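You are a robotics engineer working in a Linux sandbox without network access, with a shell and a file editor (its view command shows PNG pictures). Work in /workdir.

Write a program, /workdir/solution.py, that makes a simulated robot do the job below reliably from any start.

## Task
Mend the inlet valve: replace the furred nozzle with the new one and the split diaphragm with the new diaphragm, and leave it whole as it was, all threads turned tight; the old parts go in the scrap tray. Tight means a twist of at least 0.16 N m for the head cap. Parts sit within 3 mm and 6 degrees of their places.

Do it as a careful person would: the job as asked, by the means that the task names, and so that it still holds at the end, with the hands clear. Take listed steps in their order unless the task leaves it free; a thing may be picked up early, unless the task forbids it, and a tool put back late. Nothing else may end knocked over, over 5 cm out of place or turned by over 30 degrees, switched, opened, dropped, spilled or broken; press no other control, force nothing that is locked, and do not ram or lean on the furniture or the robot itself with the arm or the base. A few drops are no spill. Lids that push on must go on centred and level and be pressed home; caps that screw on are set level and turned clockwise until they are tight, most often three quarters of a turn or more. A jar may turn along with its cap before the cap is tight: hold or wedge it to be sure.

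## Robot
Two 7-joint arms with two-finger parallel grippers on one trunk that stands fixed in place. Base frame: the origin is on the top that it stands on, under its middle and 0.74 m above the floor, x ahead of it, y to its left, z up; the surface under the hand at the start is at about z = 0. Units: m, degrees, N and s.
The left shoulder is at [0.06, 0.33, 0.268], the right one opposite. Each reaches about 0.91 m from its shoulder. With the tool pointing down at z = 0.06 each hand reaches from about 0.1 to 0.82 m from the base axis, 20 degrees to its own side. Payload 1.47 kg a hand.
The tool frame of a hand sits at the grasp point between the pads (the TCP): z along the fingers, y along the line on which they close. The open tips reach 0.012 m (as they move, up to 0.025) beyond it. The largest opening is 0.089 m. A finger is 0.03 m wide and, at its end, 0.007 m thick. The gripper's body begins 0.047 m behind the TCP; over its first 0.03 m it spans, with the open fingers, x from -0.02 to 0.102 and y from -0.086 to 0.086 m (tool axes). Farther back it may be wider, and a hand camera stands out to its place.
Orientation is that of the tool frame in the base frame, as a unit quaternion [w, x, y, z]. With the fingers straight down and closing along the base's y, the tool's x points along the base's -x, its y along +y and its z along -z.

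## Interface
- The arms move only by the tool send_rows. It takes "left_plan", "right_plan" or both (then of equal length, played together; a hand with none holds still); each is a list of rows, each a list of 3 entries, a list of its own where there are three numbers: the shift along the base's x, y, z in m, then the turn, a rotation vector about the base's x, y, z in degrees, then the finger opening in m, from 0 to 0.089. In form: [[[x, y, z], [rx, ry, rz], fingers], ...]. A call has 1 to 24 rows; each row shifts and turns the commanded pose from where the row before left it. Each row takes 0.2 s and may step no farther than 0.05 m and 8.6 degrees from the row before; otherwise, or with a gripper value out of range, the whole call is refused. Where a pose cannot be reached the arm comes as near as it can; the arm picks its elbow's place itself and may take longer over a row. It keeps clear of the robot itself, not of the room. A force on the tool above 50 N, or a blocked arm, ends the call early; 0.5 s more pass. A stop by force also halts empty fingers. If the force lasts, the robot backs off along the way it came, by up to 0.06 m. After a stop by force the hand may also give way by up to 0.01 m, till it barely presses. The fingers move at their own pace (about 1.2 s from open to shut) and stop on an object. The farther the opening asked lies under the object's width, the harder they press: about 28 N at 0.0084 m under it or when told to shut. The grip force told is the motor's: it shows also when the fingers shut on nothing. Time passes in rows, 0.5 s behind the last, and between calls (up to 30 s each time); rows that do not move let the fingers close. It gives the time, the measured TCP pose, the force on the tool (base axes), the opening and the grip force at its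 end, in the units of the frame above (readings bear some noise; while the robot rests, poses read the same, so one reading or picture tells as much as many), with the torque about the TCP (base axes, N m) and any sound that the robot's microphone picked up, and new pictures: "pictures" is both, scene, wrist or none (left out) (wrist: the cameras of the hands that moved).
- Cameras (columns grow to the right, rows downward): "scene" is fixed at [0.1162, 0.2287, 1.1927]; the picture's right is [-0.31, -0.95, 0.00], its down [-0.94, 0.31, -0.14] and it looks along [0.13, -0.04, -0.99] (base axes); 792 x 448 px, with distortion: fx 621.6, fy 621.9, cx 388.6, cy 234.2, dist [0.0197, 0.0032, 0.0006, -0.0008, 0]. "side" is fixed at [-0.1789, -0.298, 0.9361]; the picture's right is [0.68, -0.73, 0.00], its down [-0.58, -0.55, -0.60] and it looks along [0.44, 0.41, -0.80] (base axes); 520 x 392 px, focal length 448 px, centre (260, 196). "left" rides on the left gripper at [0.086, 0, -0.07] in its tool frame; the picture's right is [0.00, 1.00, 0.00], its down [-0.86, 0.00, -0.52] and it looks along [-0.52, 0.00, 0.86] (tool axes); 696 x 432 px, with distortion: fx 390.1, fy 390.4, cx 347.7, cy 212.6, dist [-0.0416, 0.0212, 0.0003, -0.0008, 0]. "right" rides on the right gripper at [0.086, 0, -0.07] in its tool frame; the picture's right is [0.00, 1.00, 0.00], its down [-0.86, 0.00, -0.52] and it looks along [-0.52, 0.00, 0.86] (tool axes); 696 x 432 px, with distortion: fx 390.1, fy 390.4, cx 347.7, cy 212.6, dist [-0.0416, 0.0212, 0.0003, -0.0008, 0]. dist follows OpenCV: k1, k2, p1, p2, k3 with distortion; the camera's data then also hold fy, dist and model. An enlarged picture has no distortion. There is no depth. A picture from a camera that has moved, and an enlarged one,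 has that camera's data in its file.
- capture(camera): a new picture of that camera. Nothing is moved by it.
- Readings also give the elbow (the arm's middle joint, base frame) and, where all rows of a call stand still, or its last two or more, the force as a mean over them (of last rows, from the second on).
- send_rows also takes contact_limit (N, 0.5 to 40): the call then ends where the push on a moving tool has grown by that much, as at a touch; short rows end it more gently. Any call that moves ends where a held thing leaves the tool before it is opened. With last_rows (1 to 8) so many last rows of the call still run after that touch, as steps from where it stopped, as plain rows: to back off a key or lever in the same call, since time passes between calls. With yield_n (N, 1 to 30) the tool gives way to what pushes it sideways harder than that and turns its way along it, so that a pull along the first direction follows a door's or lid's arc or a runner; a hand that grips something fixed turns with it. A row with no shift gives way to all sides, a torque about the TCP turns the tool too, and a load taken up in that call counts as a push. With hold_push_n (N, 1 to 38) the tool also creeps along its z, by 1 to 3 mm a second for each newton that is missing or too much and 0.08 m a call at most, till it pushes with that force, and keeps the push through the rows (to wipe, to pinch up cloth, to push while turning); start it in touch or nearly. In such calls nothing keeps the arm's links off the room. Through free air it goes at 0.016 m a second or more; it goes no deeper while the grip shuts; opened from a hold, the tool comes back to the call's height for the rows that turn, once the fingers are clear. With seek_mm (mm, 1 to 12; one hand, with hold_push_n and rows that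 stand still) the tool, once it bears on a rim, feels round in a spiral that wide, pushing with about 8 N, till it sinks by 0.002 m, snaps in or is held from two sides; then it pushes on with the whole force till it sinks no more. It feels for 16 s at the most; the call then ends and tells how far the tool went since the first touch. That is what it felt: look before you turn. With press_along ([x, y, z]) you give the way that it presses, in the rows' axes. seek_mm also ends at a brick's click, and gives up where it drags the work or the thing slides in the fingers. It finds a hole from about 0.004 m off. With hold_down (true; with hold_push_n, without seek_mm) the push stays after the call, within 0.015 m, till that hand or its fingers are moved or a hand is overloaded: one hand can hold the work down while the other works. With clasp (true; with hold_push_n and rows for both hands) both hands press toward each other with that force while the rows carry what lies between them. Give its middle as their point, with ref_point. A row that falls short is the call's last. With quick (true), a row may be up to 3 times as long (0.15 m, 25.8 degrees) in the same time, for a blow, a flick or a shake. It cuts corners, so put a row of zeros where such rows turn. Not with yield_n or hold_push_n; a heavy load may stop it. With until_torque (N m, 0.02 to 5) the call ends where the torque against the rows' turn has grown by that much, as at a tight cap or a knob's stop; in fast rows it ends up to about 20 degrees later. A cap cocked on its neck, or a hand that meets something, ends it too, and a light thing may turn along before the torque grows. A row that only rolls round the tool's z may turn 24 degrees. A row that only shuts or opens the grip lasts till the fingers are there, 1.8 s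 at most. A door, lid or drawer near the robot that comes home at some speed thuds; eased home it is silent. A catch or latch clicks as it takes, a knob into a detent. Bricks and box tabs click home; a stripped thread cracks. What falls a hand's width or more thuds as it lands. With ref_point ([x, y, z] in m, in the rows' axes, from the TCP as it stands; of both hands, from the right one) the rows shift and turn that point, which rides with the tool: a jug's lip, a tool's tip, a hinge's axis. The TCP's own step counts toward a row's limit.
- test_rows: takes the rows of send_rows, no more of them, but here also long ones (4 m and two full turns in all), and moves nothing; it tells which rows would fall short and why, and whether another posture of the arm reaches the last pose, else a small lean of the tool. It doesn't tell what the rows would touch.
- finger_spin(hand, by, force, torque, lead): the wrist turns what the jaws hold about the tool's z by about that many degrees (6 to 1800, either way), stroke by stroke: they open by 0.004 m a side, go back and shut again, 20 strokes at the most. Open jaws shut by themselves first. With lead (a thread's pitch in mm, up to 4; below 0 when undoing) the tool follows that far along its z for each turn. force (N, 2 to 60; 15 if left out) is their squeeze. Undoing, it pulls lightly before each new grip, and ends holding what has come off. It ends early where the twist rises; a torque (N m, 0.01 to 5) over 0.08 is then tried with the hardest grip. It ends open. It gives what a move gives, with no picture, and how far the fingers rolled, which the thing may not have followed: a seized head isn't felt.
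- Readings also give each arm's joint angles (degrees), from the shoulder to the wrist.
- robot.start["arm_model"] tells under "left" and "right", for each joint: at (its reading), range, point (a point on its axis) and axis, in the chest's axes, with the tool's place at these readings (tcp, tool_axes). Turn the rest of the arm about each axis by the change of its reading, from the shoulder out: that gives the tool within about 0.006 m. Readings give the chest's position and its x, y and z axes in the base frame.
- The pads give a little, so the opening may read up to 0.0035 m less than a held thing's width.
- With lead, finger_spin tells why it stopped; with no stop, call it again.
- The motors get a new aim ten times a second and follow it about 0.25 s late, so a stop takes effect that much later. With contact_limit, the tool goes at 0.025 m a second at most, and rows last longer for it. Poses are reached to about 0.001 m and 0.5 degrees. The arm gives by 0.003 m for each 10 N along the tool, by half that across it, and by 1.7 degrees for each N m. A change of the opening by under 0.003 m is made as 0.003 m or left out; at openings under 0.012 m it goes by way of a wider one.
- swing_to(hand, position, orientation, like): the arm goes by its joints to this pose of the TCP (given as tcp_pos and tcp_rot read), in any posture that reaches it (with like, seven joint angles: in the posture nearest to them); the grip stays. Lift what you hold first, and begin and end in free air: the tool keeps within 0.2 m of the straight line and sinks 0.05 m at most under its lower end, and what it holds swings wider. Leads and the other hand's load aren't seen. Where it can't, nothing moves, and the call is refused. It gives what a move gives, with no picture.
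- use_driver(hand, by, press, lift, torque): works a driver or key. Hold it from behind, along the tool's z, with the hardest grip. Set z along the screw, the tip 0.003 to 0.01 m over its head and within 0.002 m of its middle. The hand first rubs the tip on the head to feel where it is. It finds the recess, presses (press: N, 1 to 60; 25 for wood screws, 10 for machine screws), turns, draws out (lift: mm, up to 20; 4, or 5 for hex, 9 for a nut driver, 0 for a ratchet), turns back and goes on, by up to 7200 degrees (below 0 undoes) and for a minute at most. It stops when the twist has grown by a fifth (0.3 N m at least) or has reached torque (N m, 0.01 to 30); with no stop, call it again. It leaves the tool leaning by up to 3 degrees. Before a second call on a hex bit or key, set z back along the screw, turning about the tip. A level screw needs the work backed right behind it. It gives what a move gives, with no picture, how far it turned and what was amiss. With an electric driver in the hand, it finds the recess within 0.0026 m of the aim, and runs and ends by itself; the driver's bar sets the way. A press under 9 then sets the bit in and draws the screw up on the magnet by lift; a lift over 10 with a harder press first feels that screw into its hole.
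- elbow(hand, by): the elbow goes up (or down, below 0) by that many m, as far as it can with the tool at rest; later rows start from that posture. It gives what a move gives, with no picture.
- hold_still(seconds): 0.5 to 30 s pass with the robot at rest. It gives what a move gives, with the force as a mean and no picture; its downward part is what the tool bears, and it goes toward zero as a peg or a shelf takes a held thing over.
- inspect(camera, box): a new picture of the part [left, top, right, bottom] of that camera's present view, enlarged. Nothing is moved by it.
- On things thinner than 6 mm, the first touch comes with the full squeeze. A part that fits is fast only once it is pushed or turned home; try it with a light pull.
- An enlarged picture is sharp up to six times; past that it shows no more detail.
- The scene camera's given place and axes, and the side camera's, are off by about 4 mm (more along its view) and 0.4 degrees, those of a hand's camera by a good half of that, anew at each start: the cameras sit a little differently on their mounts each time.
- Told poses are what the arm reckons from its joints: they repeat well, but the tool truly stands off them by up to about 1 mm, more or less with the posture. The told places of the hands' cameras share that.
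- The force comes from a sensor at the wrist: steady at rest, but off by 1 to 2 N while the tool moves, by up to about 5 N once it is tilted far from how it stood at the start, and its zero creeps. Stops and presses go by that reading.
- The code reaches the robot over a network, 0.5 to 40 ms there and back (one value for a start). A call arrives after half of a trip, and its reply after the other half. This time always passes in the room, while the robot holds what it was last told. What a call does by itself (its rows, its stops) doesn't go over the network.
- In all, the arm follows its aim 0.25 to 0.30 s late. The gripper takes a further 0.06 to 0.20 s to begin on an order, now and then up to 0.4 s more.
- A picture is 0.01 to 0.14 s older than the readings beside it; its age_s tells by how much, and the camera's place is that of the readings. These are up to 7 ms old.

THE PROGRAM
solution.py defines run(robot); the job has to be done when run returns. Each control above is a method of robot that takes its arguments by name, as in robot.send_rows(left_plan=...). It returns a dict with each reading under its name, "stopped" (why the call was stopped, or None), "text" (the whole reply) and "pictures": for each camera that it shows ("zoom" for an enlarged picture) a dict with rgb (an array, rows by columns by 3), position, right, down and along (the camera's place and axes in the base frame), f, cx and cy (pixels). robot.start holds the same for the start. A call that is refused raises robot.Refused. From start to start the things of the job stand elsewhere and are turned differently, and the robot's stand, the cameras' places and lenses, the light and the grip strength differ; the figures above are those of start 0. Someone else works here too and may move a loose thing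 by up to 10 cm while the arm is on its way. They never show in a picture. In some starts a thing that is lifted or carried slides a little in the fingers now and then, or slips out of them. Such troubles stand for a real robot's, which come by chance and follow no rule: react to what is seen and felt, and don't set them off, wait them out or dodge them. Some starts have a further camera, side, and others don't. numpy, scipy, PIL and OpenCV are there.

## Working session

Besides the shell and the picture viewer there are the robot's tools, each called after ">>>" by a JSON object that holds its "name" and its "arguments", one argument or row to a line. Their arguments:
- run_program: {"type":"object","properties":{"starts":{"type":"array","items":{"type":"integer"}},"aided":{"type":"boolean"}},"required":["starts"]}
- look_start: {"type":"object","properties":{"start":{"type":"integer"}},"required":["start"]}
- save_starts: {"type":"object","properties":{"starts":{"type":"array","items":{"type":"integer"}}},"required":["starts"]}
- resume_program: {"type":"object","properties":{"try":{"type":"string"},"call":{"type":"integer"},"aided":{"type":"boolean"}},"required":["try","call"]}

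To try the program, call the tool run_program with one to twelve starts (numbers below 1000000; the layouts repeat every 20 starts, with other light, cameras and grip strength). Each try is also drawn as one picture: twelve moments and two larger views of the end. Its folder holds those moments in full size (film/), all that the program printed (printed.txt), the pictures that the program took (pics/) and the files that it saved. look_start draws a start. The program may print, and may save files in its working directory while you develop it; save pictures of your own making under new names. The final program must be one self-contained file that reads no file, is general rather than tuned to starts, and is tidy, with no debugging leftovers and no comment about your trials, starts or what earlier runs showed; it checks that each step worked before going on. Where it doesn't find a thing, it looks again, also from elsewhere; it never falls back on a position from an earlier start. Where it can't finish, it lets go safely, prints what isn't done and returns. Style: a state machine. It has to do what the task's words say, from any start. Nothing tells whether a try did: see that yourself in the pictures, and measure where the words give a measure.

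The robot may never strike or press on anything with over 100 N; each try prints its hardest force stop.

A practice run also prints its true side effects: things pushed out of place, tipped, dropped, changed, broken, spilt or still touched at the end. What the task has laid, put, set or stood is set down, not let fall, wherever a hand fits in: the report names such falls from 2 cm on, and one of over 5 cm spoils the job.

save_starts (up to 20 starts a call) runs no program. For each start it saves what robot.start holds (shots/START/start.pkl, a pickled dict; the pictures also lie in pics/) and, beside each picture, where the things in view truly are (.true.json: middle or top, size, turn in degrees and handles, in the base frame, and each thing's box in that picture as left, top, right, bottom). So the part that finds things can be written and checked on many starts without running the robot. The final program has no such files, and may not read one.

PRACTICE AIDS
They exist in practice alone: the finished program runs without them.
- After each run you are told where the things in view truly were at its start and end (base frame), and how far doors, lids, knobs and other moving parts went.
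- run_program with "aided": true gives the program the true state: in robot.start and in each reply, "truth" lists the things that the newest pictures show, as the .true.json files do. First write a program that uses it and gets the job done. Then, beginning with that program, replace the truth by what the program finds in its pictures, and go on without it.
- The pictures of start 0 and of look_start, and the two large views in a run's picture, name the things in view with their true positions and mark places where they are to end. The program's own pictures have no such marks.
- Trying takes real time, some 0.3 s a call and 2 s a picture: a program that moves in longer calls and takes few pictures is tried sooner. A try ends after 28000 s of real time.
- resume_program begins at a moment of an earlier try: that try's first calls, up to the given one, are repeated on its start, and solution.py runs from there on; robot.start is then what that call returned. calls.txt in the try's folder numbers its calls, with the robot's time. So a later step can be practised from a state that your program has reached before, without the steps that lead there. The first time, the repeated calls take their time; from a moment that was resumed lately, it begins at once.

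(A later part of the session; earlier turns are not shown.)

```bash
cd /workdir; ls; ls src dev; wc -l src/*.py; cat src/p1*.py src/p2*.py
```

```text
dev
pics
runs
shots
solution.py
src
start0
dev:
base.py
e1.py
e2.py
e3.py
e4.py
e5.py
e6.py
e7.py
e8.py
e9.py
f1.py
inj1.py
last.sh
lg.sh
lib.py
m2.py
meas.py
mk.sh
mont.py
sub.py
t1.py
t10.py
t11.py
t12.py
t13.py
t14.py
t15.py
t16.py
t17.py
t18.py
t19.py
t2.py
t20.py
t21.py
t22.py
t23.py
t24.py
t25.py
t26.py
t27.py
t28.py
t29.py
t3.py
t30.py
t31.py
t32.py
t33.py
t34.py
t35.py
t36.py
t4.py
t5.py
t6.py
t7.py
t8.py
t9.py
tail.py
v.py

src:
p1_geometry.py
p2_models.py
p3_vision.py
p4_arm.py
p5_plan.py
p6_bench.py
p7_job.py
  282 src/p1_geometry.py
  229 src/p2_models.py
  296 src/p3_vision.py
  234 src/p4_arm.py
  203 src/p5_plan.py
  284 src/p6_bench.py
  460 src/p7_job.py
 1988 total
"""Mend the inlet valve: strip it, scrap the old nozzle and diaphragm, and build it up with the new ones.

The hand cameras are calibrated on the fingers. Every thing is found by its colour and then measured by
fitting the edges of its shape. Grips and paths are chosen for clearance. A state machine runs the steps,
checks each one and repeats it where it did not work.
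"""
import copy
import itertools
from collections import Counter
from contextlib import contextmanager, suppress
from enum import Enum
from functools import cached_property, lru_cache
from typing import NamedTuple

import cv2
import numpy as np
from scipy import ndimage
from scipy.spatial.transform import Rotation

MM = 0.001
X, Y, Z = np.eye(3)


class Trouble(Exception):
    """A step did not work; it may be tried again."""


class Unseen(Trouble):
    """A look did not show what it was meant to."""


class Misfit(Trouble):
    """A part did not go home, which may be the fault of the part before it."""


# ---------------------------------------------------------------------------------------------- poses

def shift(x=0.0, y=0.0, z=0.0):
    pose = np.eye(4)
    pose[:3, 3] = x, y, z
    return pose


def turn(axis, degrees=1.0):
    """A turn about the origin, by the rotation vector axis * degrees."""
    pose = np.eye(4)
    pose[:3, :3] = cv2.Rodrigues(np.radians(np.asarray(axis, float) * degrees))[0]
    return pose


def inverse(pose):
    return np.linalg.inv(pose)


def apply(pose, points):
    return np.asarray(points) @ pose[:3, :3].T + pose[:3, 3]


def raised(pose, height):
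    return shift(z=height) @ pose


def backed(pose, distance):
    """A tool's pose, drawn back along its fingers."""
    return pose @ shift(z=-distance)


def unit(vectors):
    vectors = np.asarray(vectors, float)
    return vectors / np.maximum(np.linalg.norm(vectors, axis=-1, keepdims=True), 1e-12)


def length(vector):
    return float(np.linalg.norm(vector))


def heading(vector):
    return float(np.degrees(np.arctan2(vector[1], vector[0])))


def wrapped(degrees):
    return (degrees + 180.0) % 360.0 - 180.0


def angle(a, b):
    return float(np.degrees(np.arccos(np.clip(unit(a) @ unit(b), -1.0, 1.0))))


def turn_between(start, end):
    """The rotation vector, in degrees and base axes, from one pose to another."""
    return Rotation.from_matrix(end[:3, :3] @ start[:3, :3].T).as_rotvec(degrees=True)


def aligning(a, b):
    """The shortest turn that takes direction a to direction b."""
    axis = np.cross(a, b)
    if length(axis) < 1e-9:
        axis = np.cross(a, X if abs(a[0]) < 0.9 else Y)
    return turn(unit(axis), angle(a, b))


def placed(position, rotation):
    pose = rotation.copy()
    pose[:3, 3] = position
    return pose


def stepped(pose, step, spin):
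    """The pose after a shift and a turn about its own origin, both in base axes."""
    return placed(pose[:3, 3] + step, turn(spin) @ pose)


def apart(a, b):
    return length(a[:3, 3] - b[:3, 3])


def line(start, end, step, degrees=8.0):
    """Evenly spaced poses after start, up to end."""
    way, spin = end[:3, 3] - start[:3, 3], turn_between(start, end)
    count = int(max(length(way) / step, length(spin) / degrees)) + 1
    return [stepped(start, way * k / count, spin * k / count) for k in range(1, count + 1)]


# --------------------------------------------------------------------------------------------- solids

class Solid:
    """A simple solid, centred in its own frame. Its sizes are given in mm and kept in m."""

    def __init__(self, middle, half, frame, drawn):
        self.half = np.abs(half) * MM
        self.frame = (np.eye(4) if frame is None else frame) @ shift(*(np.asarray(middle) * MM))
        self.drawn = drawn

    def hides(self, points, eye):
        """Which of the points lie behind this solid, seen from the eye."""
        ray = eye - points
        ray[np.abs(ray) < 1e-9] = 1e-9
        a, b = (-self.half - points) / ray, (self.half - points) / ray
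        enter = np.maximum(np.minimum(a, b).max(1), 0.0)
        leave = np.minimum(np.maximum(a, b).min(1), 1.0)
        hidden = leave > enter
        if hidden.any():
            along = enter[hidden, None] + (leave - enter)[hidden, None] * np.linspace(0.03, 0.97, 14)
            probes = points[hidden, None] + along[..., None] * ray[hidden, None]
            hidden[hidden] = (self.distance(probes) < -0.12 * MM).any(1)
        return hidden


class Box(Solid):
    """A box between the given limits, rounded by bevel. drawn names the axes along which it shows edges."""

    def __init__(self, x, y, z, bevel=0.0, frame=None, drawn="x y z"):
        limits = np.array([x, y, z], float)
        super().__init__(limits.mean(1), (limits[:, 1] - limits[:, 0]) / 2, frame, drawn)
        self.bevel = bevel * MM

    def distance(self, points):
        out = np.abs(points) - (self.half - self.bevel)
        return np.linalg.norm(np.maximum(out, 0.0), axis=-1) + np.minimum(out.max(-1), 0.0) - self.bevel

    def hull(self):
        signs = np.array(list(itertools.product((-1, 1), repeat=3)))
        if not self.bevel:
            return signs * self.half
        return np.vstack([signs * (self.half - self.bevel * (1 - axis)) for axis in np.eye(3)])

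    def skin(self, step):
        ticks = [np.linspace(-h, h, int(np.ceil(2 * h / step)) + 1) for h in self.half]
        grid = np.stack(np.meshgrid(*ticks), -1).reshape(-1, 3)
        grid = grid[(np.abs(grid) > self.half - 1e-9).any(1)]
        core = np.clip(grid, self.bevel - self.half, self.half - self.bevel)
        return core + unit(grid - core) * self.bevel

    def edges(self, eye, step):
        """Points and tangents of the lines that may show as edges from the eye."""
        core = self.half - self.bevel
        for k, signs in itertools.product(range(3), itertools.product((-1, 1), repeat=2)):
            across = [(k + 1) % 3, (k + 2) % 3]
            facing = np.array(signs) * eye[across] > self.half[across]
            if "xyz"[k] not in self.drawn or not facing.any() or (facing.all() and self.bevel > 1.2 * MM):
                continue
            corner, outward = np.zeros(3), np.zeros(3)
            corner[across], outward[across] = signs * core[across], signs
            normal = unit(outward if facing.all() else np.cross(np.eye(3)[k], eye - corner))
            along = np.linspace(-0.9, 0.9, int(2 * core[k] / step) + 2) * core[k]
            points = corner + normal * np.sign(normal @ outward) * self.bevel + np.outer(along, np.eye(3)[k])
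            yield points, np.tile(np.eye(3)[k], (len(points), 1))


class Round(Solid):
    """A cylinder, cone or tube about z. Radius and bore are numbers, or pairs for its foot and its top."""

    def __init__(self, radius, z, bore=0.0, at=(0, 0), frame=None, drawn="foot side top"):
        self.radius, self.bore = np.broadcast_to(radius, 2) * MM, np.broadcast_to(bore, 2) * MM
        widest = np.max(radius)
        super().__init__([*at, np.mean(z)], [widest, widest, (z[1] - z[0]) / 2], frame, drawn)

    def distance(self, points):
        reach, z = np.hypot(points[..., 0], points[..., 1]), points[..., 2]
        ends = (-self.half[2], self.half[2])
        side = reach - np.interp(z, ends, self.radius)
        if self.bore.any():
            side = np.maximum(side, np.interp(z, ends, self.bore) - reach)
        end = np.abs(z) - self.half[2]
        return np.hypot(np.maximum(side, 0.0), np.maximum(end, 0.0)) + np.minimum(np.maximum(side, end), 0.0)

    @staticmethod
    def circle(radius, z, count):
        a = np.arange(count) * 2 * np.pi / count
        return np.stack([radius * np.cos(a), radius * np.sin(a), np.full(count, z)], 1)

    def hull(self):
        return np.vstack([self.circle(r, s * self.half[2], 20) for r, s in zip(self.radius, (-1, 1))])

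    def skin(self, step):
        height = self.half[2]
        levels = np.linspace(-height, height, int(np.ceil(2 * height / step)) + 1)
        rings = [(np.interp(z, (-height, height), self.radius), z) for z in levels]
        for outer, inner, z in zip(self.radius, self.bore, (-height, height)):
            rings += [(r, z) for r in np.arange(inner, outer - step / 2, step)]
        return np.vstack([self.circle(r, z, int(2 * np.pi * r / step) + 4) for r, z in rings])

    def edges(self, eye, step):
        """Points and tangents of the rims, and of the two lines where the side turns away from the eye."""
        height = self.half[2]
        for outer, inner, z, end in zip(self.radius, self.bore, (-height, height), ("foot", "top")):
            for radius in (outer, inner):
                if end in self.drawn and radius > 0:
                    points = self.circle(radius, z, int(2 * np.pi * radius / step) + 8)
                    yield points, unit(np.cross(Z, points))
        seen = self.radius.mean() + (self.radius[1] - self.radius[0]) * eye[2] / (2 * height)
        if "side" in self.drawn and abs(seen) < np.hypot(*eye[:2]) and height > step / 2:
            for side in (-1, 1):
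                a = np.arctan2(eye[1], eye[0]) + side * np.arccos(seen / np.hypot(*eye[:2]))
                foot, top = (np.array([r * np.cos(a), r * np.sin(a), z])
                             for r, z in zip(self.radius, (-height, height)))
                points = foot + np.outer(np.linspace(0.1, 0.9, int(2 * height / step) + 1), top - foot)
                yield points, np.tile(unit(top - foot), (len(points), 1))


class Shape:
    """A rigid thing made of solids. A scene is a list of (shape, pose) pairs."""

    def __init__(self, *solids):
        self.solids = solids
        self.hulls = [apply(solid.frame, solid.hull()) for solid in solids]
        self.corners = np.vstack(self.hulls)
        self.low, self.high = self.corners.min(0), self.corners.max(0)
        self.middle, self.size = (self.low + self.high) / 2, self.high - self.low
        self._skins = {}

    def at(self, pose):
        """Its solids, moved by the pose."""
        solids = [copy.copy(solid) for solid in self.solids]
        for solid in solids:
            solid.frame = pose @ solid.frame
        return solids

    def skin(self, step):
        """Points all over the surface."""
        if step not in self._skins:
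            self._skins[step] = np.vstack([apply(solid.frame, solid.skin(step)) for solid in self.solids])
        return self._skins[step]

    def edges(self, eye, step):
        points, tangents = [np.empty((0, 3))], [np.empty((0, 3))]
        for solid in self.solids:
            for line, along in solid.edges(apply(inverse(solid.frame), eye), step):
                points.append(apply(solid.frame, line))
                tangents.append(along @ solid.frame[:3, :3].T)
        return np.vstack(points), np.vstack(tangents)


def hidden(points, eye, scene):
    """Which of the points something in the scene hides from the eye."""
    result = np.zeros(len(points), bool)
    for shape, pose in scene:
        for solid in shape.solids:
            back = inverse(pose @ solid.frame)
            result |= solid.hides(apply(back, points), apply(back, eye))
    return result



# --------------------------------------------------------------------------------------------- models
# The valve's frame lies on the table under the cap's axis, with the float towards -y.
# A loose part's frame lies at its foot, with z along its axis.

FORK = Shape(
    Box((-9.3, 9.3), (-68, -52), (79, 169)),
    Box((-9.4, -4.4), (-68, -52), (169, 184), bevel=0.8),
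    Box((4.4, 9.4), (-68, -52), (169, 184), bevel=0.8),
    Box((-9, 9), (-72, -48), (163, 173), drawn=""))
BODY = Shape(
    Round(19.5, (90, 110), drawn=""),
    Round(21, (110, 122), drawn="side top"),
    Round(12.3, (122, 125.5), bore=6.3, drawn="top"))
BASE = Shape(
    Box((-45, 45), (-218, 50), (0, 6)),
    Round(21, (6, 8), drawn="top"),
    Round(19, (8, 24), drawn=""),
    Round(11, (24, 90), drawn="side"),
    Box((-5, 5), (0, 37), (50, 108), drawn=""),
    Box((-4, 4), (-52, 0), (72, 96), drawn=""),
    Round(8, (6, 105), at=(0, -155), drawn="side"),
    Box((-21, 21), (-190, -120), (105, 110)))
NOZZLE = Shape(
    Round(5.6, (0, 12.5), drawn="foot side"),
    Round(8, (12.5, 22.6)),
    Round((8, 3.5), (22.6, 27), bore=1.5, drawn="side top"))
RING = Shape(
    Round(19.2, (0, 19), bore=13),
    Round(19.5, (19, 22), bore=16.5, drawn="side top"))
DIAPHRAGM = Shape(
    Round(16, (0, 3)),
    Round(6, (3, 13)))
CAP = Shape(
    Round(25.5, (0, 33), drawn="foot"),
    Round((25.5, 23.6), (33, 37.5), drawn="top"),
    Round(11, (37.5, 48.5)),
    Round(3.5, (48.5, 58.5), drawn="foot side"),
    Round((3.5, 2.7), (58.5, 59.2), drawn="top"))
PIN = Shape(
    Round(6.4, (0, 14)),
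    Round(2.5, (14, 38.5), drawn="foot side"),
    Round((2.5, 1.2), (38.5, 42), drawn="side top"))
FLOAT = Box((-38.5, 55), (-27, 27), (0, 53), bevel=10)
FLOAT_ARM = Shape(
    FLOAT,
    Box((-153, 19.5), (-4.05, 4.05), (63, 72.8), bevel=0.7),
    Box((-95, -79), (-4.05, 4.05), (60, 74.2), bevel=0.7),
    Box((1, 15), (-3.5, 3.5), (53, 63), drawn=""))
TRAY = Shape(
    Box((-75, 75), (-55, 55), (0, 4), drawn=""),
    *(Box((-75, 75), (side * 52, side * 55), (0, 30), drawn="x") for side in (-1, 1)),
    *(Box((side * 72, side * 75), (-55, 55), (0, 30), drawn="y") for side in (-1, 1)))
BLOCK = Shape(Box((-55, 55), (-30, 30), (0, 18)))
LEAFLET = Shape(
    Box((-210, 210), (-96, 96), (0, 2), drawn="x y"),
    Box((-210, 210), (0, 2), (0, 297), frame=shift(y=-96 * MM) @ turn(X, -27)),
    Box((-142, 142), (-20, 96), (0, 130), drawn=""))
ROBOT = Shape(
    Round(52, (0, 95)),
    Box((-110, 75), (-26, 26), (90, 112)),
    Box((-28, 15), (-20, 20), (0, 700), frame=shift(z=0.11) @ turn(Y, -12)),
    *(Round(radius, z, at=(60, side * 330)) for side in (-1, 1) for radius, z in ((65, (0, 12)), (52, (12, 330)))))
PALM = Shape(
    Box((-24, 24), (-50, 50), (-75, -47)),
    Box((-38, 38), (-48, 48), (-150, -75)),
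    Box((-58, -30), (-25, 25), (-112, -73)),
    Box((68, 104), (-16, 16), (-90, -52)),
    Box((30, 86), (-6, 6), (-125, -75)),
    Round(45, (-290, -150)))


def fingertip(opening):
    """How far the fingertips reach beyond the TCP."""
    return np.interp(opening / MM, (0, 13, 20, 30, 40, 55, 70, 89),
                     (23.8, 25.0, 24.8, 24.6, 23.8, 21.7, 18.3, 11.1)) * MM


@lru_cache(maxsize=None)
def fingers(opening):
    """Both fingers in the tool's frame: pad, backing plate, rib, hinge and links."""
    gap, tip = opening / 2 / MM, fingertip(opening) / MM
    return Shape(*(Box((-half, half), (side * inner, side * outer), z, drawn=drawn)
                   for side in (-1, 1) for half, inner, outer, z, drawn in (
        (15, gap, gap + 2, (tip - 39, tip - 1), "x z"),
        (16, gap + 2, gap + 7, (tip - 40, tip), "x z"),
        (10, gap + 7, gap + 13, (tip - 40, tip - 11), ""),
        (12, gap + 2, gap + 21, (tip - 55, tip - 35), ""),
        (10, gap + 2, 50 + 0.82 * gap, (-75, tip - 48), ""))))


class Seat(NamedTuple):
    """A part's place in the valve, in the valve's frame."""
    pose: np.ndarray
    depth: float                  # how far the part goes in
    play: float                   # how far from its place it may show
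    host: Shape                   # what shows where the seat is
    mouth: tuple                  # the middle of the seat's opening
    way: np.ndarray = Z           # the direction in which the part comes out
    sight: tuple = (0.015, 0.0)   # the tool's x and y at which the mouth shows past the held part
    short: float = 5 * MM         # how far short of its place a touch may come when the part is in
    askew: float = 0.0            # the tilt, in degrees, that shows it to be caught on the rim, if that can happen


NOZZLE_POSE, RING_POSE, DIAPHRAGM_POSE, CAP_POSE = (shift(z=z * MM) for z in (113, 122, 141, 112.4))
FLOAT_POSE = shift(0, -0.147, 0.110) @ turn(Z, -90)
PIN_POSE = shift(-0.0245, -0.06, 0.177) @ turn(Y, 90)
CAP_TURNS, CAP_LEAD = 4, 2.5 * MM

NOZZLE_SEAT = Seat(NOZZLE_POSE, 12 * MM, 2 * MM, BODY, (0, 0, 0.125))
RING_SEAT = Seat(RING_POSE, 18 * MM, 2 * MM, Shape(*BODY.solids, *NOZZLE.at(NOZZLE_POSE)), (0, 0, 0.125))
DIAPHRAGM_SEAT = Seat(DIAPHRAGM_POSE, 3 * MM, 2.2 * MM, Shape(*RING.at(RING_POSE)), (0, 0, 0.144), askew=3.7)
CAP_SEAT = Seat(raised(CAP_POSE, CAP_TURNS * CAP_LEAD), 32 * MM, 4.5 * MM,
                Shape(*BODY.solids, *RING.at(RING_POSE), *DIAPHRAGM.at(DIAPHRAGM_POSE)), (0, 0, 0.144))
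FLOAT_SEAT = Seat(FLOAT_POSE, 14 * MM, 3 * MM, FORK, (0, -0.06, 0.18), sight=(0.06, 0.03))
PIN_SEAT = Seat(PIN_POSE, 27 * MM, 2.5 * MM,
                Shape(*FORK.solids, *FLOAT_ARM.at(FLOAT_POSE)[1:]), (0, -0.06, 0.18), way=-X, short=2 * MM)
TRAY_FLOOR = 4 * MM
STAND = Shape(*BASE.solids, *BODY.solids, *FORK.solids)
WHOLE_VALVE = Shape(*STAND.solids, *CAP.at(CAP_POSE), *FLOAT_ARM.at(FLOAT_POSE), *PIN.at(PIN_POSE))


class Thing:
    """Something on the table, and where it is believed to be.

    colour is that of its patch, which is the whole shape unless given. outline is a solid whose top is
    looked for while the thing stands upright.
    """

    def __init__(self, name, shape, colour, outline=None, patch=None):
        self.name, self.shape, self.colour, self.outline = name, shape, colour, outline
        self.patch = patch or shape
        self.radius = length(shape.size) / 2
        self.slack = (max(self.radius / 15 / MM, 4),) * 2 + (0, 0, 0, 3)    # for a fit where it is believed to rest
        self.pose = None
        self.measured = False     # whether the pose is good enough to work by

    @property
    def middle(self):
        return apply(self.pose, self.shape.middle)


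class Grip:
    """A way to hold a part; sizes are given in mm.

    In the given frame the fingers close along y on a width, between two heights, and enough of that span
    should lie on the pads. The tool comes from above, turned about y by one of the pitches and about z by
    one of the flips, at places that are step apart. The hand has to keep off the solid avoid.
    """

    def __init__(self, width, between, enough, frame=np.eye(4), pitches=range(-180, 180, 15), flips=(0,), step=3,
                 avoid=None):
        self.width, self.between, self.enough, self.step = (np.multiply(v, MM) for v in (width, between, enough, step))
        self.frame, self.pitches, self.flips, self.avoid = frame, pitches, flips, avoid
        self.opening, self.squeeze = self.width + 13 * MM, max(self.width - 10 * MM, 3 * MM)


def by_the_ends(shape):
    return Grip(shape.size[2] / MM, (-2, 2), 4, shift(*shape.middle) @ turn(Y, -90) @ turn(Z, 90), (0,), (0, 180))


def on_the_float(width, between, frame):
    return Grip(width, between, 20, frame, (-15, 0, 15), (0, 180), avoid=FLOAT_ARM.solids[1])


class Kind(NamedTuple):
    """A kind of loose part. Tilts are in degrees, about y for a round part and about x for the float arm."""
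    shape: Shape
    seat: Seat
    grips: tuple             # the usual one first
    rests: tuple             # the tilts at which it lies still, the usual one first
    tips: tuple = ()         # tilts from which it falls into its usual rest
    is_round: bool = True
    patch: Shape = None


KINDS = {
    "nozzle": Kind(NOZZLE, NOZZLE_SEAT,
                   (Grip(16, (12.5, 22.5), 9), Grip(16, (12.5, 22.5), 9, pitches=(-30, -26, 26, 30), step=1),
                    by_the_ends(NOZZLE)), (0, 90)),
    "ring": Kind(RING, RING_SEAT, (Grip(39, (0, 22), 14), by_the_ends(RING)), (0, 90, 180), (30,)),
    "diaphragm": Kind(DIAPHRAGM, DIAPHRAGM_SEAT,
                      (Grip(12, (3, 13), 7, avoid=DIAPHRAGM.solids[0]), Grip(32, (0, 3), 3)), (0, 135, 180), (50,)),
    "cap": Kind(CAP, CAP_SEAT, (Grip(51, (4, 33), 22), by_the_ends(CAP)), (0, 90), (30,)),
    "pin": Kind(PIN, PIN_SEAT, (Grip(13, (0, 14), 11), by_the_ends(PIN)), (90, 0), (50,)),
    "float": Kind(FLOAT_ARM, FLOAT_SEAT,
                  (on_the_float(54, (12, 43), np.eye(4)),
                   *(on_the_float(53, (-17, 17), shift(0.037, 0, 0.0265) @ turn(X, side)) for side in (-90, 90))),
                  (0, 90), (28,), is_round=False, patch=Shape(FLOAT))}


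class Part(Thing):
    """A loose part of the valve."""

    def __init__(self, name, kind, colour):
        self.kind = kind = KINDS[kind]
        super().__init__(name, kind.shape, colour, patch=kind.patch)
        self.seat, self.is_round = kind.seat, kind.is_round
        self.grip = kind.grips[0]     # the grip in use
        self.fitted = False           # whether it is in its seat
        self.suspect = False          # whether it has to come out of its seat to be fitted anew
        self.awkward = False          # whether it has to be laid down anew before it can go where it belongs

    def alike(self, pose):
        """All poses in which it looks the same as in this one."""
        if not self.is_round:
            return pose[None]
        axis = pose[:3, 2]
        level = unit(np.cross(Z, axis) if 1 < angle(axis, Z) < 179 else np.cross(axis, X))
        pose = pose.copy()
        pose[:3, :2] = np.column_stack([np.cross(level, axis), level])
        return np.array([pose @ turn(Z, spin) for spin in range(0, 360, 15)])

    def resting(self, tilts):
        """Its poses on the table, with its middle over the origin, when tipped either way by each of the tilts."""
        poses = [turn(Y if self.is_round else X, tilt) @ shift(*-self.shape.middle)
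                 for tilt in sorted({wrapped(side * tilt) for tilt in tilts for side in (-1, 1)})]
        return [raised(pose, -apply(pose, self.shape.corners)[:, 2].min()) for pose in poses]

    def settled(self, pose, levels):
        """The pose made exact where the part seems to lie still on one of the levels, or None."""
        middle, pose = apply(pose, self.shape.middle), self.alike(pose)[0]
        rest = min(self.resting(self.kind.rests), key=lambda rest: angle(rest[2, :3], pose[2, :3]))
        up, height = pose[:3, :3] @ rest[2, :3], apply(rest, self.shape.middle)[2]
        level = min(levels, key=lambda level: abs(level + height - middle[2]))
        if angle(up, Z) > 7 or abs(level + height - middle[2]) > 4 * MM:
            return None
        return placed((*middle[:2], level + height), aligning(up, Z) @ pose) @ shift(*-self.shape.middle)
```

```bash
cd /workdir; cat src/p3*.py
```

```text
# --------------------------------------------------------------------------------------------- vision

# Limits of redness, blueness and lightness. The first two are log ratios to green, less those of the table.
COLOURS = {
    "table": ((-0.045, 0.045), (-0.08, 0.06), (3.5, 9.0)),
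    "wood": ((0.01, 0.12), (-0.25, -0.03), (3.5, 9.0)),
    "brown": ((0.06, 0.5), (-0.13, 0.1), (2.8, 5.1)),
    "red": ((0.3, 9.0), (-0.3, 0.4), (0.0, 9.0)),
    "orange": ((0.25, 9.0), (-9.0, -0.08), (0.0, 9.0)),
    "blue": ((-9.0, -0.22), (0.28, 9.0), (0.0, 9.0)),
    "pale": ((-0.08, -0.022), (-0.02, 0.125), (4.0, 9.0)),
    "grey": ((-0.06, 0.2), (0.045, 0.135), (3.4, 5.0)),
    "white": ((-0.085, -0.015), (0.04, 0.17), (4.3, 9.0)),
    "black": ((-0.2, 0.03), (0.08, 0.4), (0.0, 4.5))}
FAINT_EDGE = 0.012


def sample(image, pixels):
    """The image's values at an array of pixels with two or three dimensions."""
    grid = np.asarray(pixels, np.float32)
    if grid.ndim == 2:
        return sample(image, grid[:, None])[:, 0]
    return cv2.remap(image, grid, None, cv2.INTER_LINEAR)


def tones(rgb):
    """Redness, blueness and lightness of each pixel."""
    level = np.log(cv2.blur(rgb.astype(np.float32), (3, 3)) + 8)
    return np.dstack([level[..., 0] - level[..., 1], level[..., 2] - level[..., 1], level.mean(2)])


def edge_map(rgb):
    """Thin edges: for each pixel its strength, 0 to 1, times the cosine and sine of twice its direction."""
    level = cv2.GaussianBlur(np.log(rgb.astype(np.float32) + 30), (0, 0), 1.1)
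    dx, dy = cv2.Sobel(level, -1, 1, 0, scale=1 / 8), cv2.Sobel(level, -1, 0, 1, scale=1 / 8)
    double = np.dstack([(dx * dx - dy * dy).mean(2), (2 * dx * dy).mean(2)])
    power = np.hypot(double[..., 0], double[..., 1])
    across = np.arctan2(double[..., 1], double[..., 0]) / 2
    step = np.dstack([np.cos(across), np.sin(across)])
    grid = np.dstack(np.meshgrid(np.arange(rgb.shape[1]), np.arange(rgb.shape[0])))
    ridge = (power >= sample(power, grid + step)) & (power > sample(power, grid - step))
    return double * (ridge / (power + FAINT_EDGE ** 2))[..., None]


def doubled(normals):
    return np.column_stack([2 * normals[:, 0] ** 2 - 1, 2 * normals[:, 0] * normals[:, 1]])


class View:
    """A picture and the pose of its camera. screen is what of the robot stands in the way, and tint is the
    redness and blueness of the table in this camera."""

    def __init__(self, picture, pose=None, screen=(), tint=(0.0, 0.0)):
        self.rgb, self.screen, self.tint = picture["rgb"], list(screen), tint
        told = np.column_stack([picture[key] for key in ("right", "down", "along", "position")])
        self.pose = np.vstack([told, [0, 0, 0, 1]]) if pose is None else pose
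        self.eye = self.pose[:3, 3]
        self.focal = np.array([picture["f"], picture.get("fy", picture["f"])], float)
        self.centre = np.array([picture["cx"], picture["cy"]], float)
        self.dist = np.array(picture.get("dist", np.zeros(5)), float)
        self.size = np.array(self.rgb.shape[1::-1])

    def project(self, points):
        local = apply(inverse(self.pose), points)
        x, y = (local[..., k] / np.maximum(local[..., 2], MM) for k in (0, 1))
        k1, k2, p1, p2, k3 = self.dist
        r2 = np.minimum(x * x + y * y, 1.5)
        scale = 1 + r2 * (k1 + r2 * (k2 + r2 * k3)) + np.clip(2 * p1 * y + 2 * p2 * x, -0.1, 0.1)
        return np.stack([x * scale + p2 * r2, y * scale + p1 * r2], -1) * self.focal + self.centre

    def on_level(self, pixels, height):
        """Where the rays through the pixels meet the level plane at that height."""
        lens = np.array([[self.focal[0], 0, self.centre[0]], [0, self.focal[1], self.centre[1]], Z])
        flat = cv2.undistortPoints(np.asarray(pixels, float).reshape(-1, 1, 2), lens, self.dist)[:, 0]
        rays = np.column_stack([flat, np.ones(len(flat))]) @ self.pose[:3, :3].T
        return self.eye + rays * ((height - self.eye[2]) / np.minimum(rays[:, 2:], -0.02))

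    def scale(self, point):
        """Pixels to the metre at a point."""
        return self.focal[0] / max((point - self.eye) @ self.pose[:3, 2], 0.03)

    def frames(self, points):
        pixels = self.project(points)
        return ((pixels > 3) & (pixels < self.size - 4)).all(-1)

    def shows(self, points, scene=()):
        seen = self.frames(points)
        seen[seen] = ~hidden(points[seen], self.eye, self.screen + list(scene))
        return seen

    @cached_property
    def edges(self):
        return edge_map(self.rgb)

    @cached_property
    def tones(self):
        return tones(self.rgb)

    @cached_property
    def unscreened(self):
        return ~self.silhouette(self.screen, grow=4)

    def coloured(self, colour):
        low, high = np.array(COLOURS[colour]).T + (*self.tint, 0.0)
        return cv2.inRange(self.tones, low, high) > 0

    def silhouette(self, scene, grow=0, above=-np.inf):
        """A mask of the scene, or of those of its solids that rise above a height."""
        mask = np.zeros(self.size[::-1], np.uint8)
        for shape, pose in scene:
            for hull in shape.hulls:
                points = apply(pose, hull)
                points = points[(points - self.eye) @ self.pose[:3, 2] > 5 * MM]
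                if len(points) > 2 and points[:, 2].max() > above:
                    pixels = np.clip(self.project(points), -8000, 8000).round().astype(np.int32)
                    cv2.fillConvexPoly(mask, cv2.convexHull(pixels), 1)
        return (cv2.dilate(mask, np.ones((2 * grow + 1,) * 2, np.uint8)) if grow else mask) > 0

    def filling(self, shape, pose, colour, scene=()):
        """The part of the shape's visible surface that has the colour, or None where too little shows."""
        points = apply(pose, shape.skin(length(shape.size) / 25))
        points = points[self.shows(points, [(shape, pose), *scene])]
        if len(points) < 12:
            return None
        return float(sample(self.coloured(colour).astype(np.float32), self.project(points)).mean())

    def blobs(self, colour, masked):
        """The pixels of each patch of that colour. A dark colour is also told from shadows by darker limits."""
        coloured = self.coloured(colour) & self.unscreened & ~masked
        lightest, blobs = COLOURS[colour][2][1], []
        for limit in lightest - np.arange(0.0, 1.0, 0.3 if lightest < 5 else 1.0):
            mask = (coloured & (self.tones[..., 2] < limit)).astype(np.uint8)
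            for operation in (cv2.MORPH_OPEN, cv2.MORPH_CLOSE):
                mask = cv2.morphologyEx(mask, operation, np.ones((3, 3), np.uint8))
            labels = ndimage.label(mask)[0]
            blobs += [np.column_stack(cells[::-1]) for cells in ndimage.value_indices(labels, ignore_value=0).values()]
        return blobs


class Trace:
    """The visible edges of a shape in one view, and how they move there along six freedoms."""

    def __init__(self, view, shape, pose, scene, freedoms):
        self.view = view
        middle = apply(pose, shape.middle)
        self.window = max(1.0, 0.15 * MM * view.scale(middle))
        step = max(4 / view.scale(middle), length(shape.size) / 90)
        points, tangents = shape.edges(apply(inverse(pose), view.eye), step)
        points, tangents = apply(pose, points), tangents @ pose[:3, :3].T
        own = ~hidden(points, view.eye, [(shape, pose)])
        seen = own & view.shows(points, scene)
        self.count, self.share = int(seen.sum()), seen.sum() / max(own.sum(), 1)
        points, tangents = points[seen], tangents[seen]
        self.pixels = view.project(points)
        along = unit(view.project(points + 0.1 * MM * tangents) - self.pixels)
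        self.normals = np.column_stack([-along[:, 1], along[:, 0]])
        self.double = doubled(self.normals)
        self.motion = np.stack([(view.project(apply(freedoms(0.01 * step), points)) - self.pixels) * 100
                                for step in np.eye(6)], -1)
        self.slope = np.einsum("ni,nik->nk", self.normals, self.motion)

    def agreement(self, edges, pixels):
        """How strong an edge of the right direction lies at each of an (edge point, place) array of pixels."""
        found = sample(edges, pixels)
        along = np.einsum("nmi,ni->nm", found, self.double)
        return np.maximum(2 * along - np.hypot(found[..., 0], found[..., 1]), 0.0)

    def profile(self, reach):
        offsets = np.arange(-np.ceil(reach), np.ceil(reach) + 1)
        pixels = self.pixels[:, None] + offsets[:, None] * self.normals[:, None]
        return offsets, self.agreement(self.view.edges, pixels)


class Fit:
    """Fits a shape to the edges in some views, starting from a rough pose.

    slack is how far that pose may be off: three shifts in mm and three turns in degrees, along the axes
    of the given frame. Afterwards pose is the result, share the part of the shape's edges that could be
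    seen, support the part of those that the pictures show, and weakest the same for the least borne-out freedom.
    """

    def __init__(self, shape, pose, views, slack, scene=(), frame=None):
        self.shape, self.views, self.scene = shape, views, list(scene)
        self.pose, self.slack, self.offset = pose, np.array(slack, float), np.zeros(6)
        self.axes = np.eye(3) if frame is None else frame[:3, :3]
        self.share = self.support = self.weakest = 0.0
        window = self.search()
        for window in (window, window / 2, 1.0):
            self.refine(window)
        self.judge()

    def freedoms(self, step):
        middle, step = apply(self.pose, self.shape.middle), step * self.slack
        return shift(*(middle + self.axes @ step[:3] * MM)) @ turn(self.axes @ step[3:]) @ shift(*-middle)

    def traces(self):
        traces = [Trace(view, self.shape, self.pose, self.scene, self.freedoms) for view in self.views]
        return [trace for trace in traces if trace.count >= 8]

    def move(self, step):
        self.pose = self.freedoms(step) @ self.pose
        self.offset = self.offset + step

    def search(self):
        """Tries a grid of poses on blurred edges and takes the best. Gives the grid's step in pixels."""
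        traces = self.traces()
        if not traces:
            return 1.0
        slope = np.vstack([trace.slope for trace in traces])
        directions = np.linalg.svd(slope, full_matrices=False)[2]
        travel = 0.7 * np.percentile(np.abs(slope @ directions.T), 97, axis=0)
        step = 1.5
        while np.prod(2 * np.round(travel / step) + 1) > 2500:
            step *= 1.15
        ticks = [np.arange(-n, n + 1) * step / max(t, step) for t, n in zip(travel, np.round(travel / step))]
        grid = np.stack(np.meshgrid(*ticks), -1).reshape(-1, 6) @ directions
        score = np.zeros(len(grid))
        for trace in traces:
            blurred = cv2.GaussianBlur(trace.view.edges, (0, 0), step)
            pixels = trace.pixels[:, None] + np.einsum("nik,mk->nmi", trace.motion, grid)
            score += np.minimum(trace.agreement(blurred, pixels), 0.4 / step).sum(0)
        self.move(grid[np.argmax(score * np.exp(-0.06 * (grid ** 2).sum(1)))])
        return 1.5 * step

    def refine(self, widest):
        """Least squares, each edge point drawn to the edges in a window that narrows."""
        traces = self.traces()
        profiles = [trace.profile(3 * max(widest, trace.window) + 2) for trace in traces]
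        step = np.zeros(6)
        for narrowing in np.geomspace(1.0, 0.5, 8):
            matrix, pull = 4 * np.eye(6), -4 * self.offset
            for trace, (offsets, strength) in zip(traces, profiles):
                window = max(widest * narrowing, trace.window)
                near = strength * np.exp(-0.5 * ((offsets - (trace.slope @ step)[:, None]) / window) ** 2)
                mass = near.sum(1) + 1e-9
                weight = mass / (mass + 0.3) * min(1.0, 120 / trace.count) / window ** 2
                matrix += trace.slope.T @ (trace.slope * weight[:, None])
                pull += trace.slope.T @ (weight * (near @ offsets) / mass)
            step = np.linalg.solve(matrix, pull)
        self.move(step)

    def judge(self):
        traces = self.traces()
        if traces:
            found = np.concatenate([trace.profile(1.5 * trace.window)[1].sum(1) > 0.3 for trace in traces])
            weights = np.linalg.svd(np.vstack([trace.slope for trace in traces])[:, self.slack > 0], False)[0][found]
            self.support, self.weakest = float(found.mean()), float(np.linalg.eigvalsh(weights.T @ weights)[0])
            self.share = float(max(trace.share for trace in traces))


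CELL = 3 * MM
PLAN = np.dstack(np.meshgrid(np.arange(-0.05, 0.85, CELL), np.arange(-0.7, 0.75, CELL)))


def cells(points):
    """The column and row on the plan of each point."""
    return ((points[..., :2] - PLAN[0, 0]) / CELL).round().astype(np.int32)


def on_plan(view, image, height):
    """An image from a view redrawn on the table's plan, as if all that it shows lay at that height."""
    return sample(image, view.project(np.dstack([PLAN, np.full(PLAN.shape[:2], height)])))


def upright_places(outline, views, count):
    """The likeliest poses on the table for a thing with this outline, a solid whose top is looked for."""
    height = outline.frame[2, 3] + outline.half[2]
    edges, cover = 0.0, 0.0
    for view in views:
        known = cv2.erode(on_plan(view, view.unscreened.astype(np.float32), height), np.ones((5, 5))) > 0.99
        edges = edges + edge_map(on_plan(view, view.rgb, height)) * known[..., None]
        cover = cover + known
    edges = cv2.GaussianBlur((edges / np.sqrt(np.maximum(cover, 1))[..., None]).astype(np.float32), (0, 0), 1.2)
    points, tangents = Shape(outline).edges(outline.frame[:3, 3] + Z, CELL)
    top = (points[:, 2] > height - 0.5 * MM) & (np.abs(tangents[:, 2]) < 0.5)
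    points, tangents = points[top] - outline.frame[:3, 3], tangents[top]
    reach = int(length(outline.half) / CELL) + 2
    yaws = [0.0] if isinstance(outline, Round) else np.arange(0, 180, np.degrees(2.5 / reach))
    best, best_yaw = np.zeros(PLAN.shape[:2], np.float32), np.zeros(PLAN.shape[:2])
    for yaw in yaws:
        spin = turn(Z, yaw)
        columns, rows = (apply(spin, points)[:, :2] / CELL + reach).round().astype(int).T
        kernel = np.zeros((2 * reach + 1, 2 * reach + 1, 2), np.float32)
        kernel[rows, columns] = -doubled(apply(spin, tangents))
        score = sum(cv2.filter2D(edges[..., k], -1, kernel[..., k], borderType=cv2.BORDER_CONSTANT) for k in (0, 1))
        best_yaw[score > best] = yaw
        best = np.maximum(best, score)
    places = []
    for _ in range(count):
        cell = np.unravel_index(np.argmax(best), best.shape)
        best[np.linalg.norm(PLAN - PLAN[cell], axis=2) < 0.02] = 0
        places += [shift(*PLAN[cell]) @ turn(Z, best_yaw[cell] + flip) @ shift(*-outline.frame[:2, 3])
                   for flip in ((0,) if len(yaws) == 1 else (0, 180))]
    return places
```

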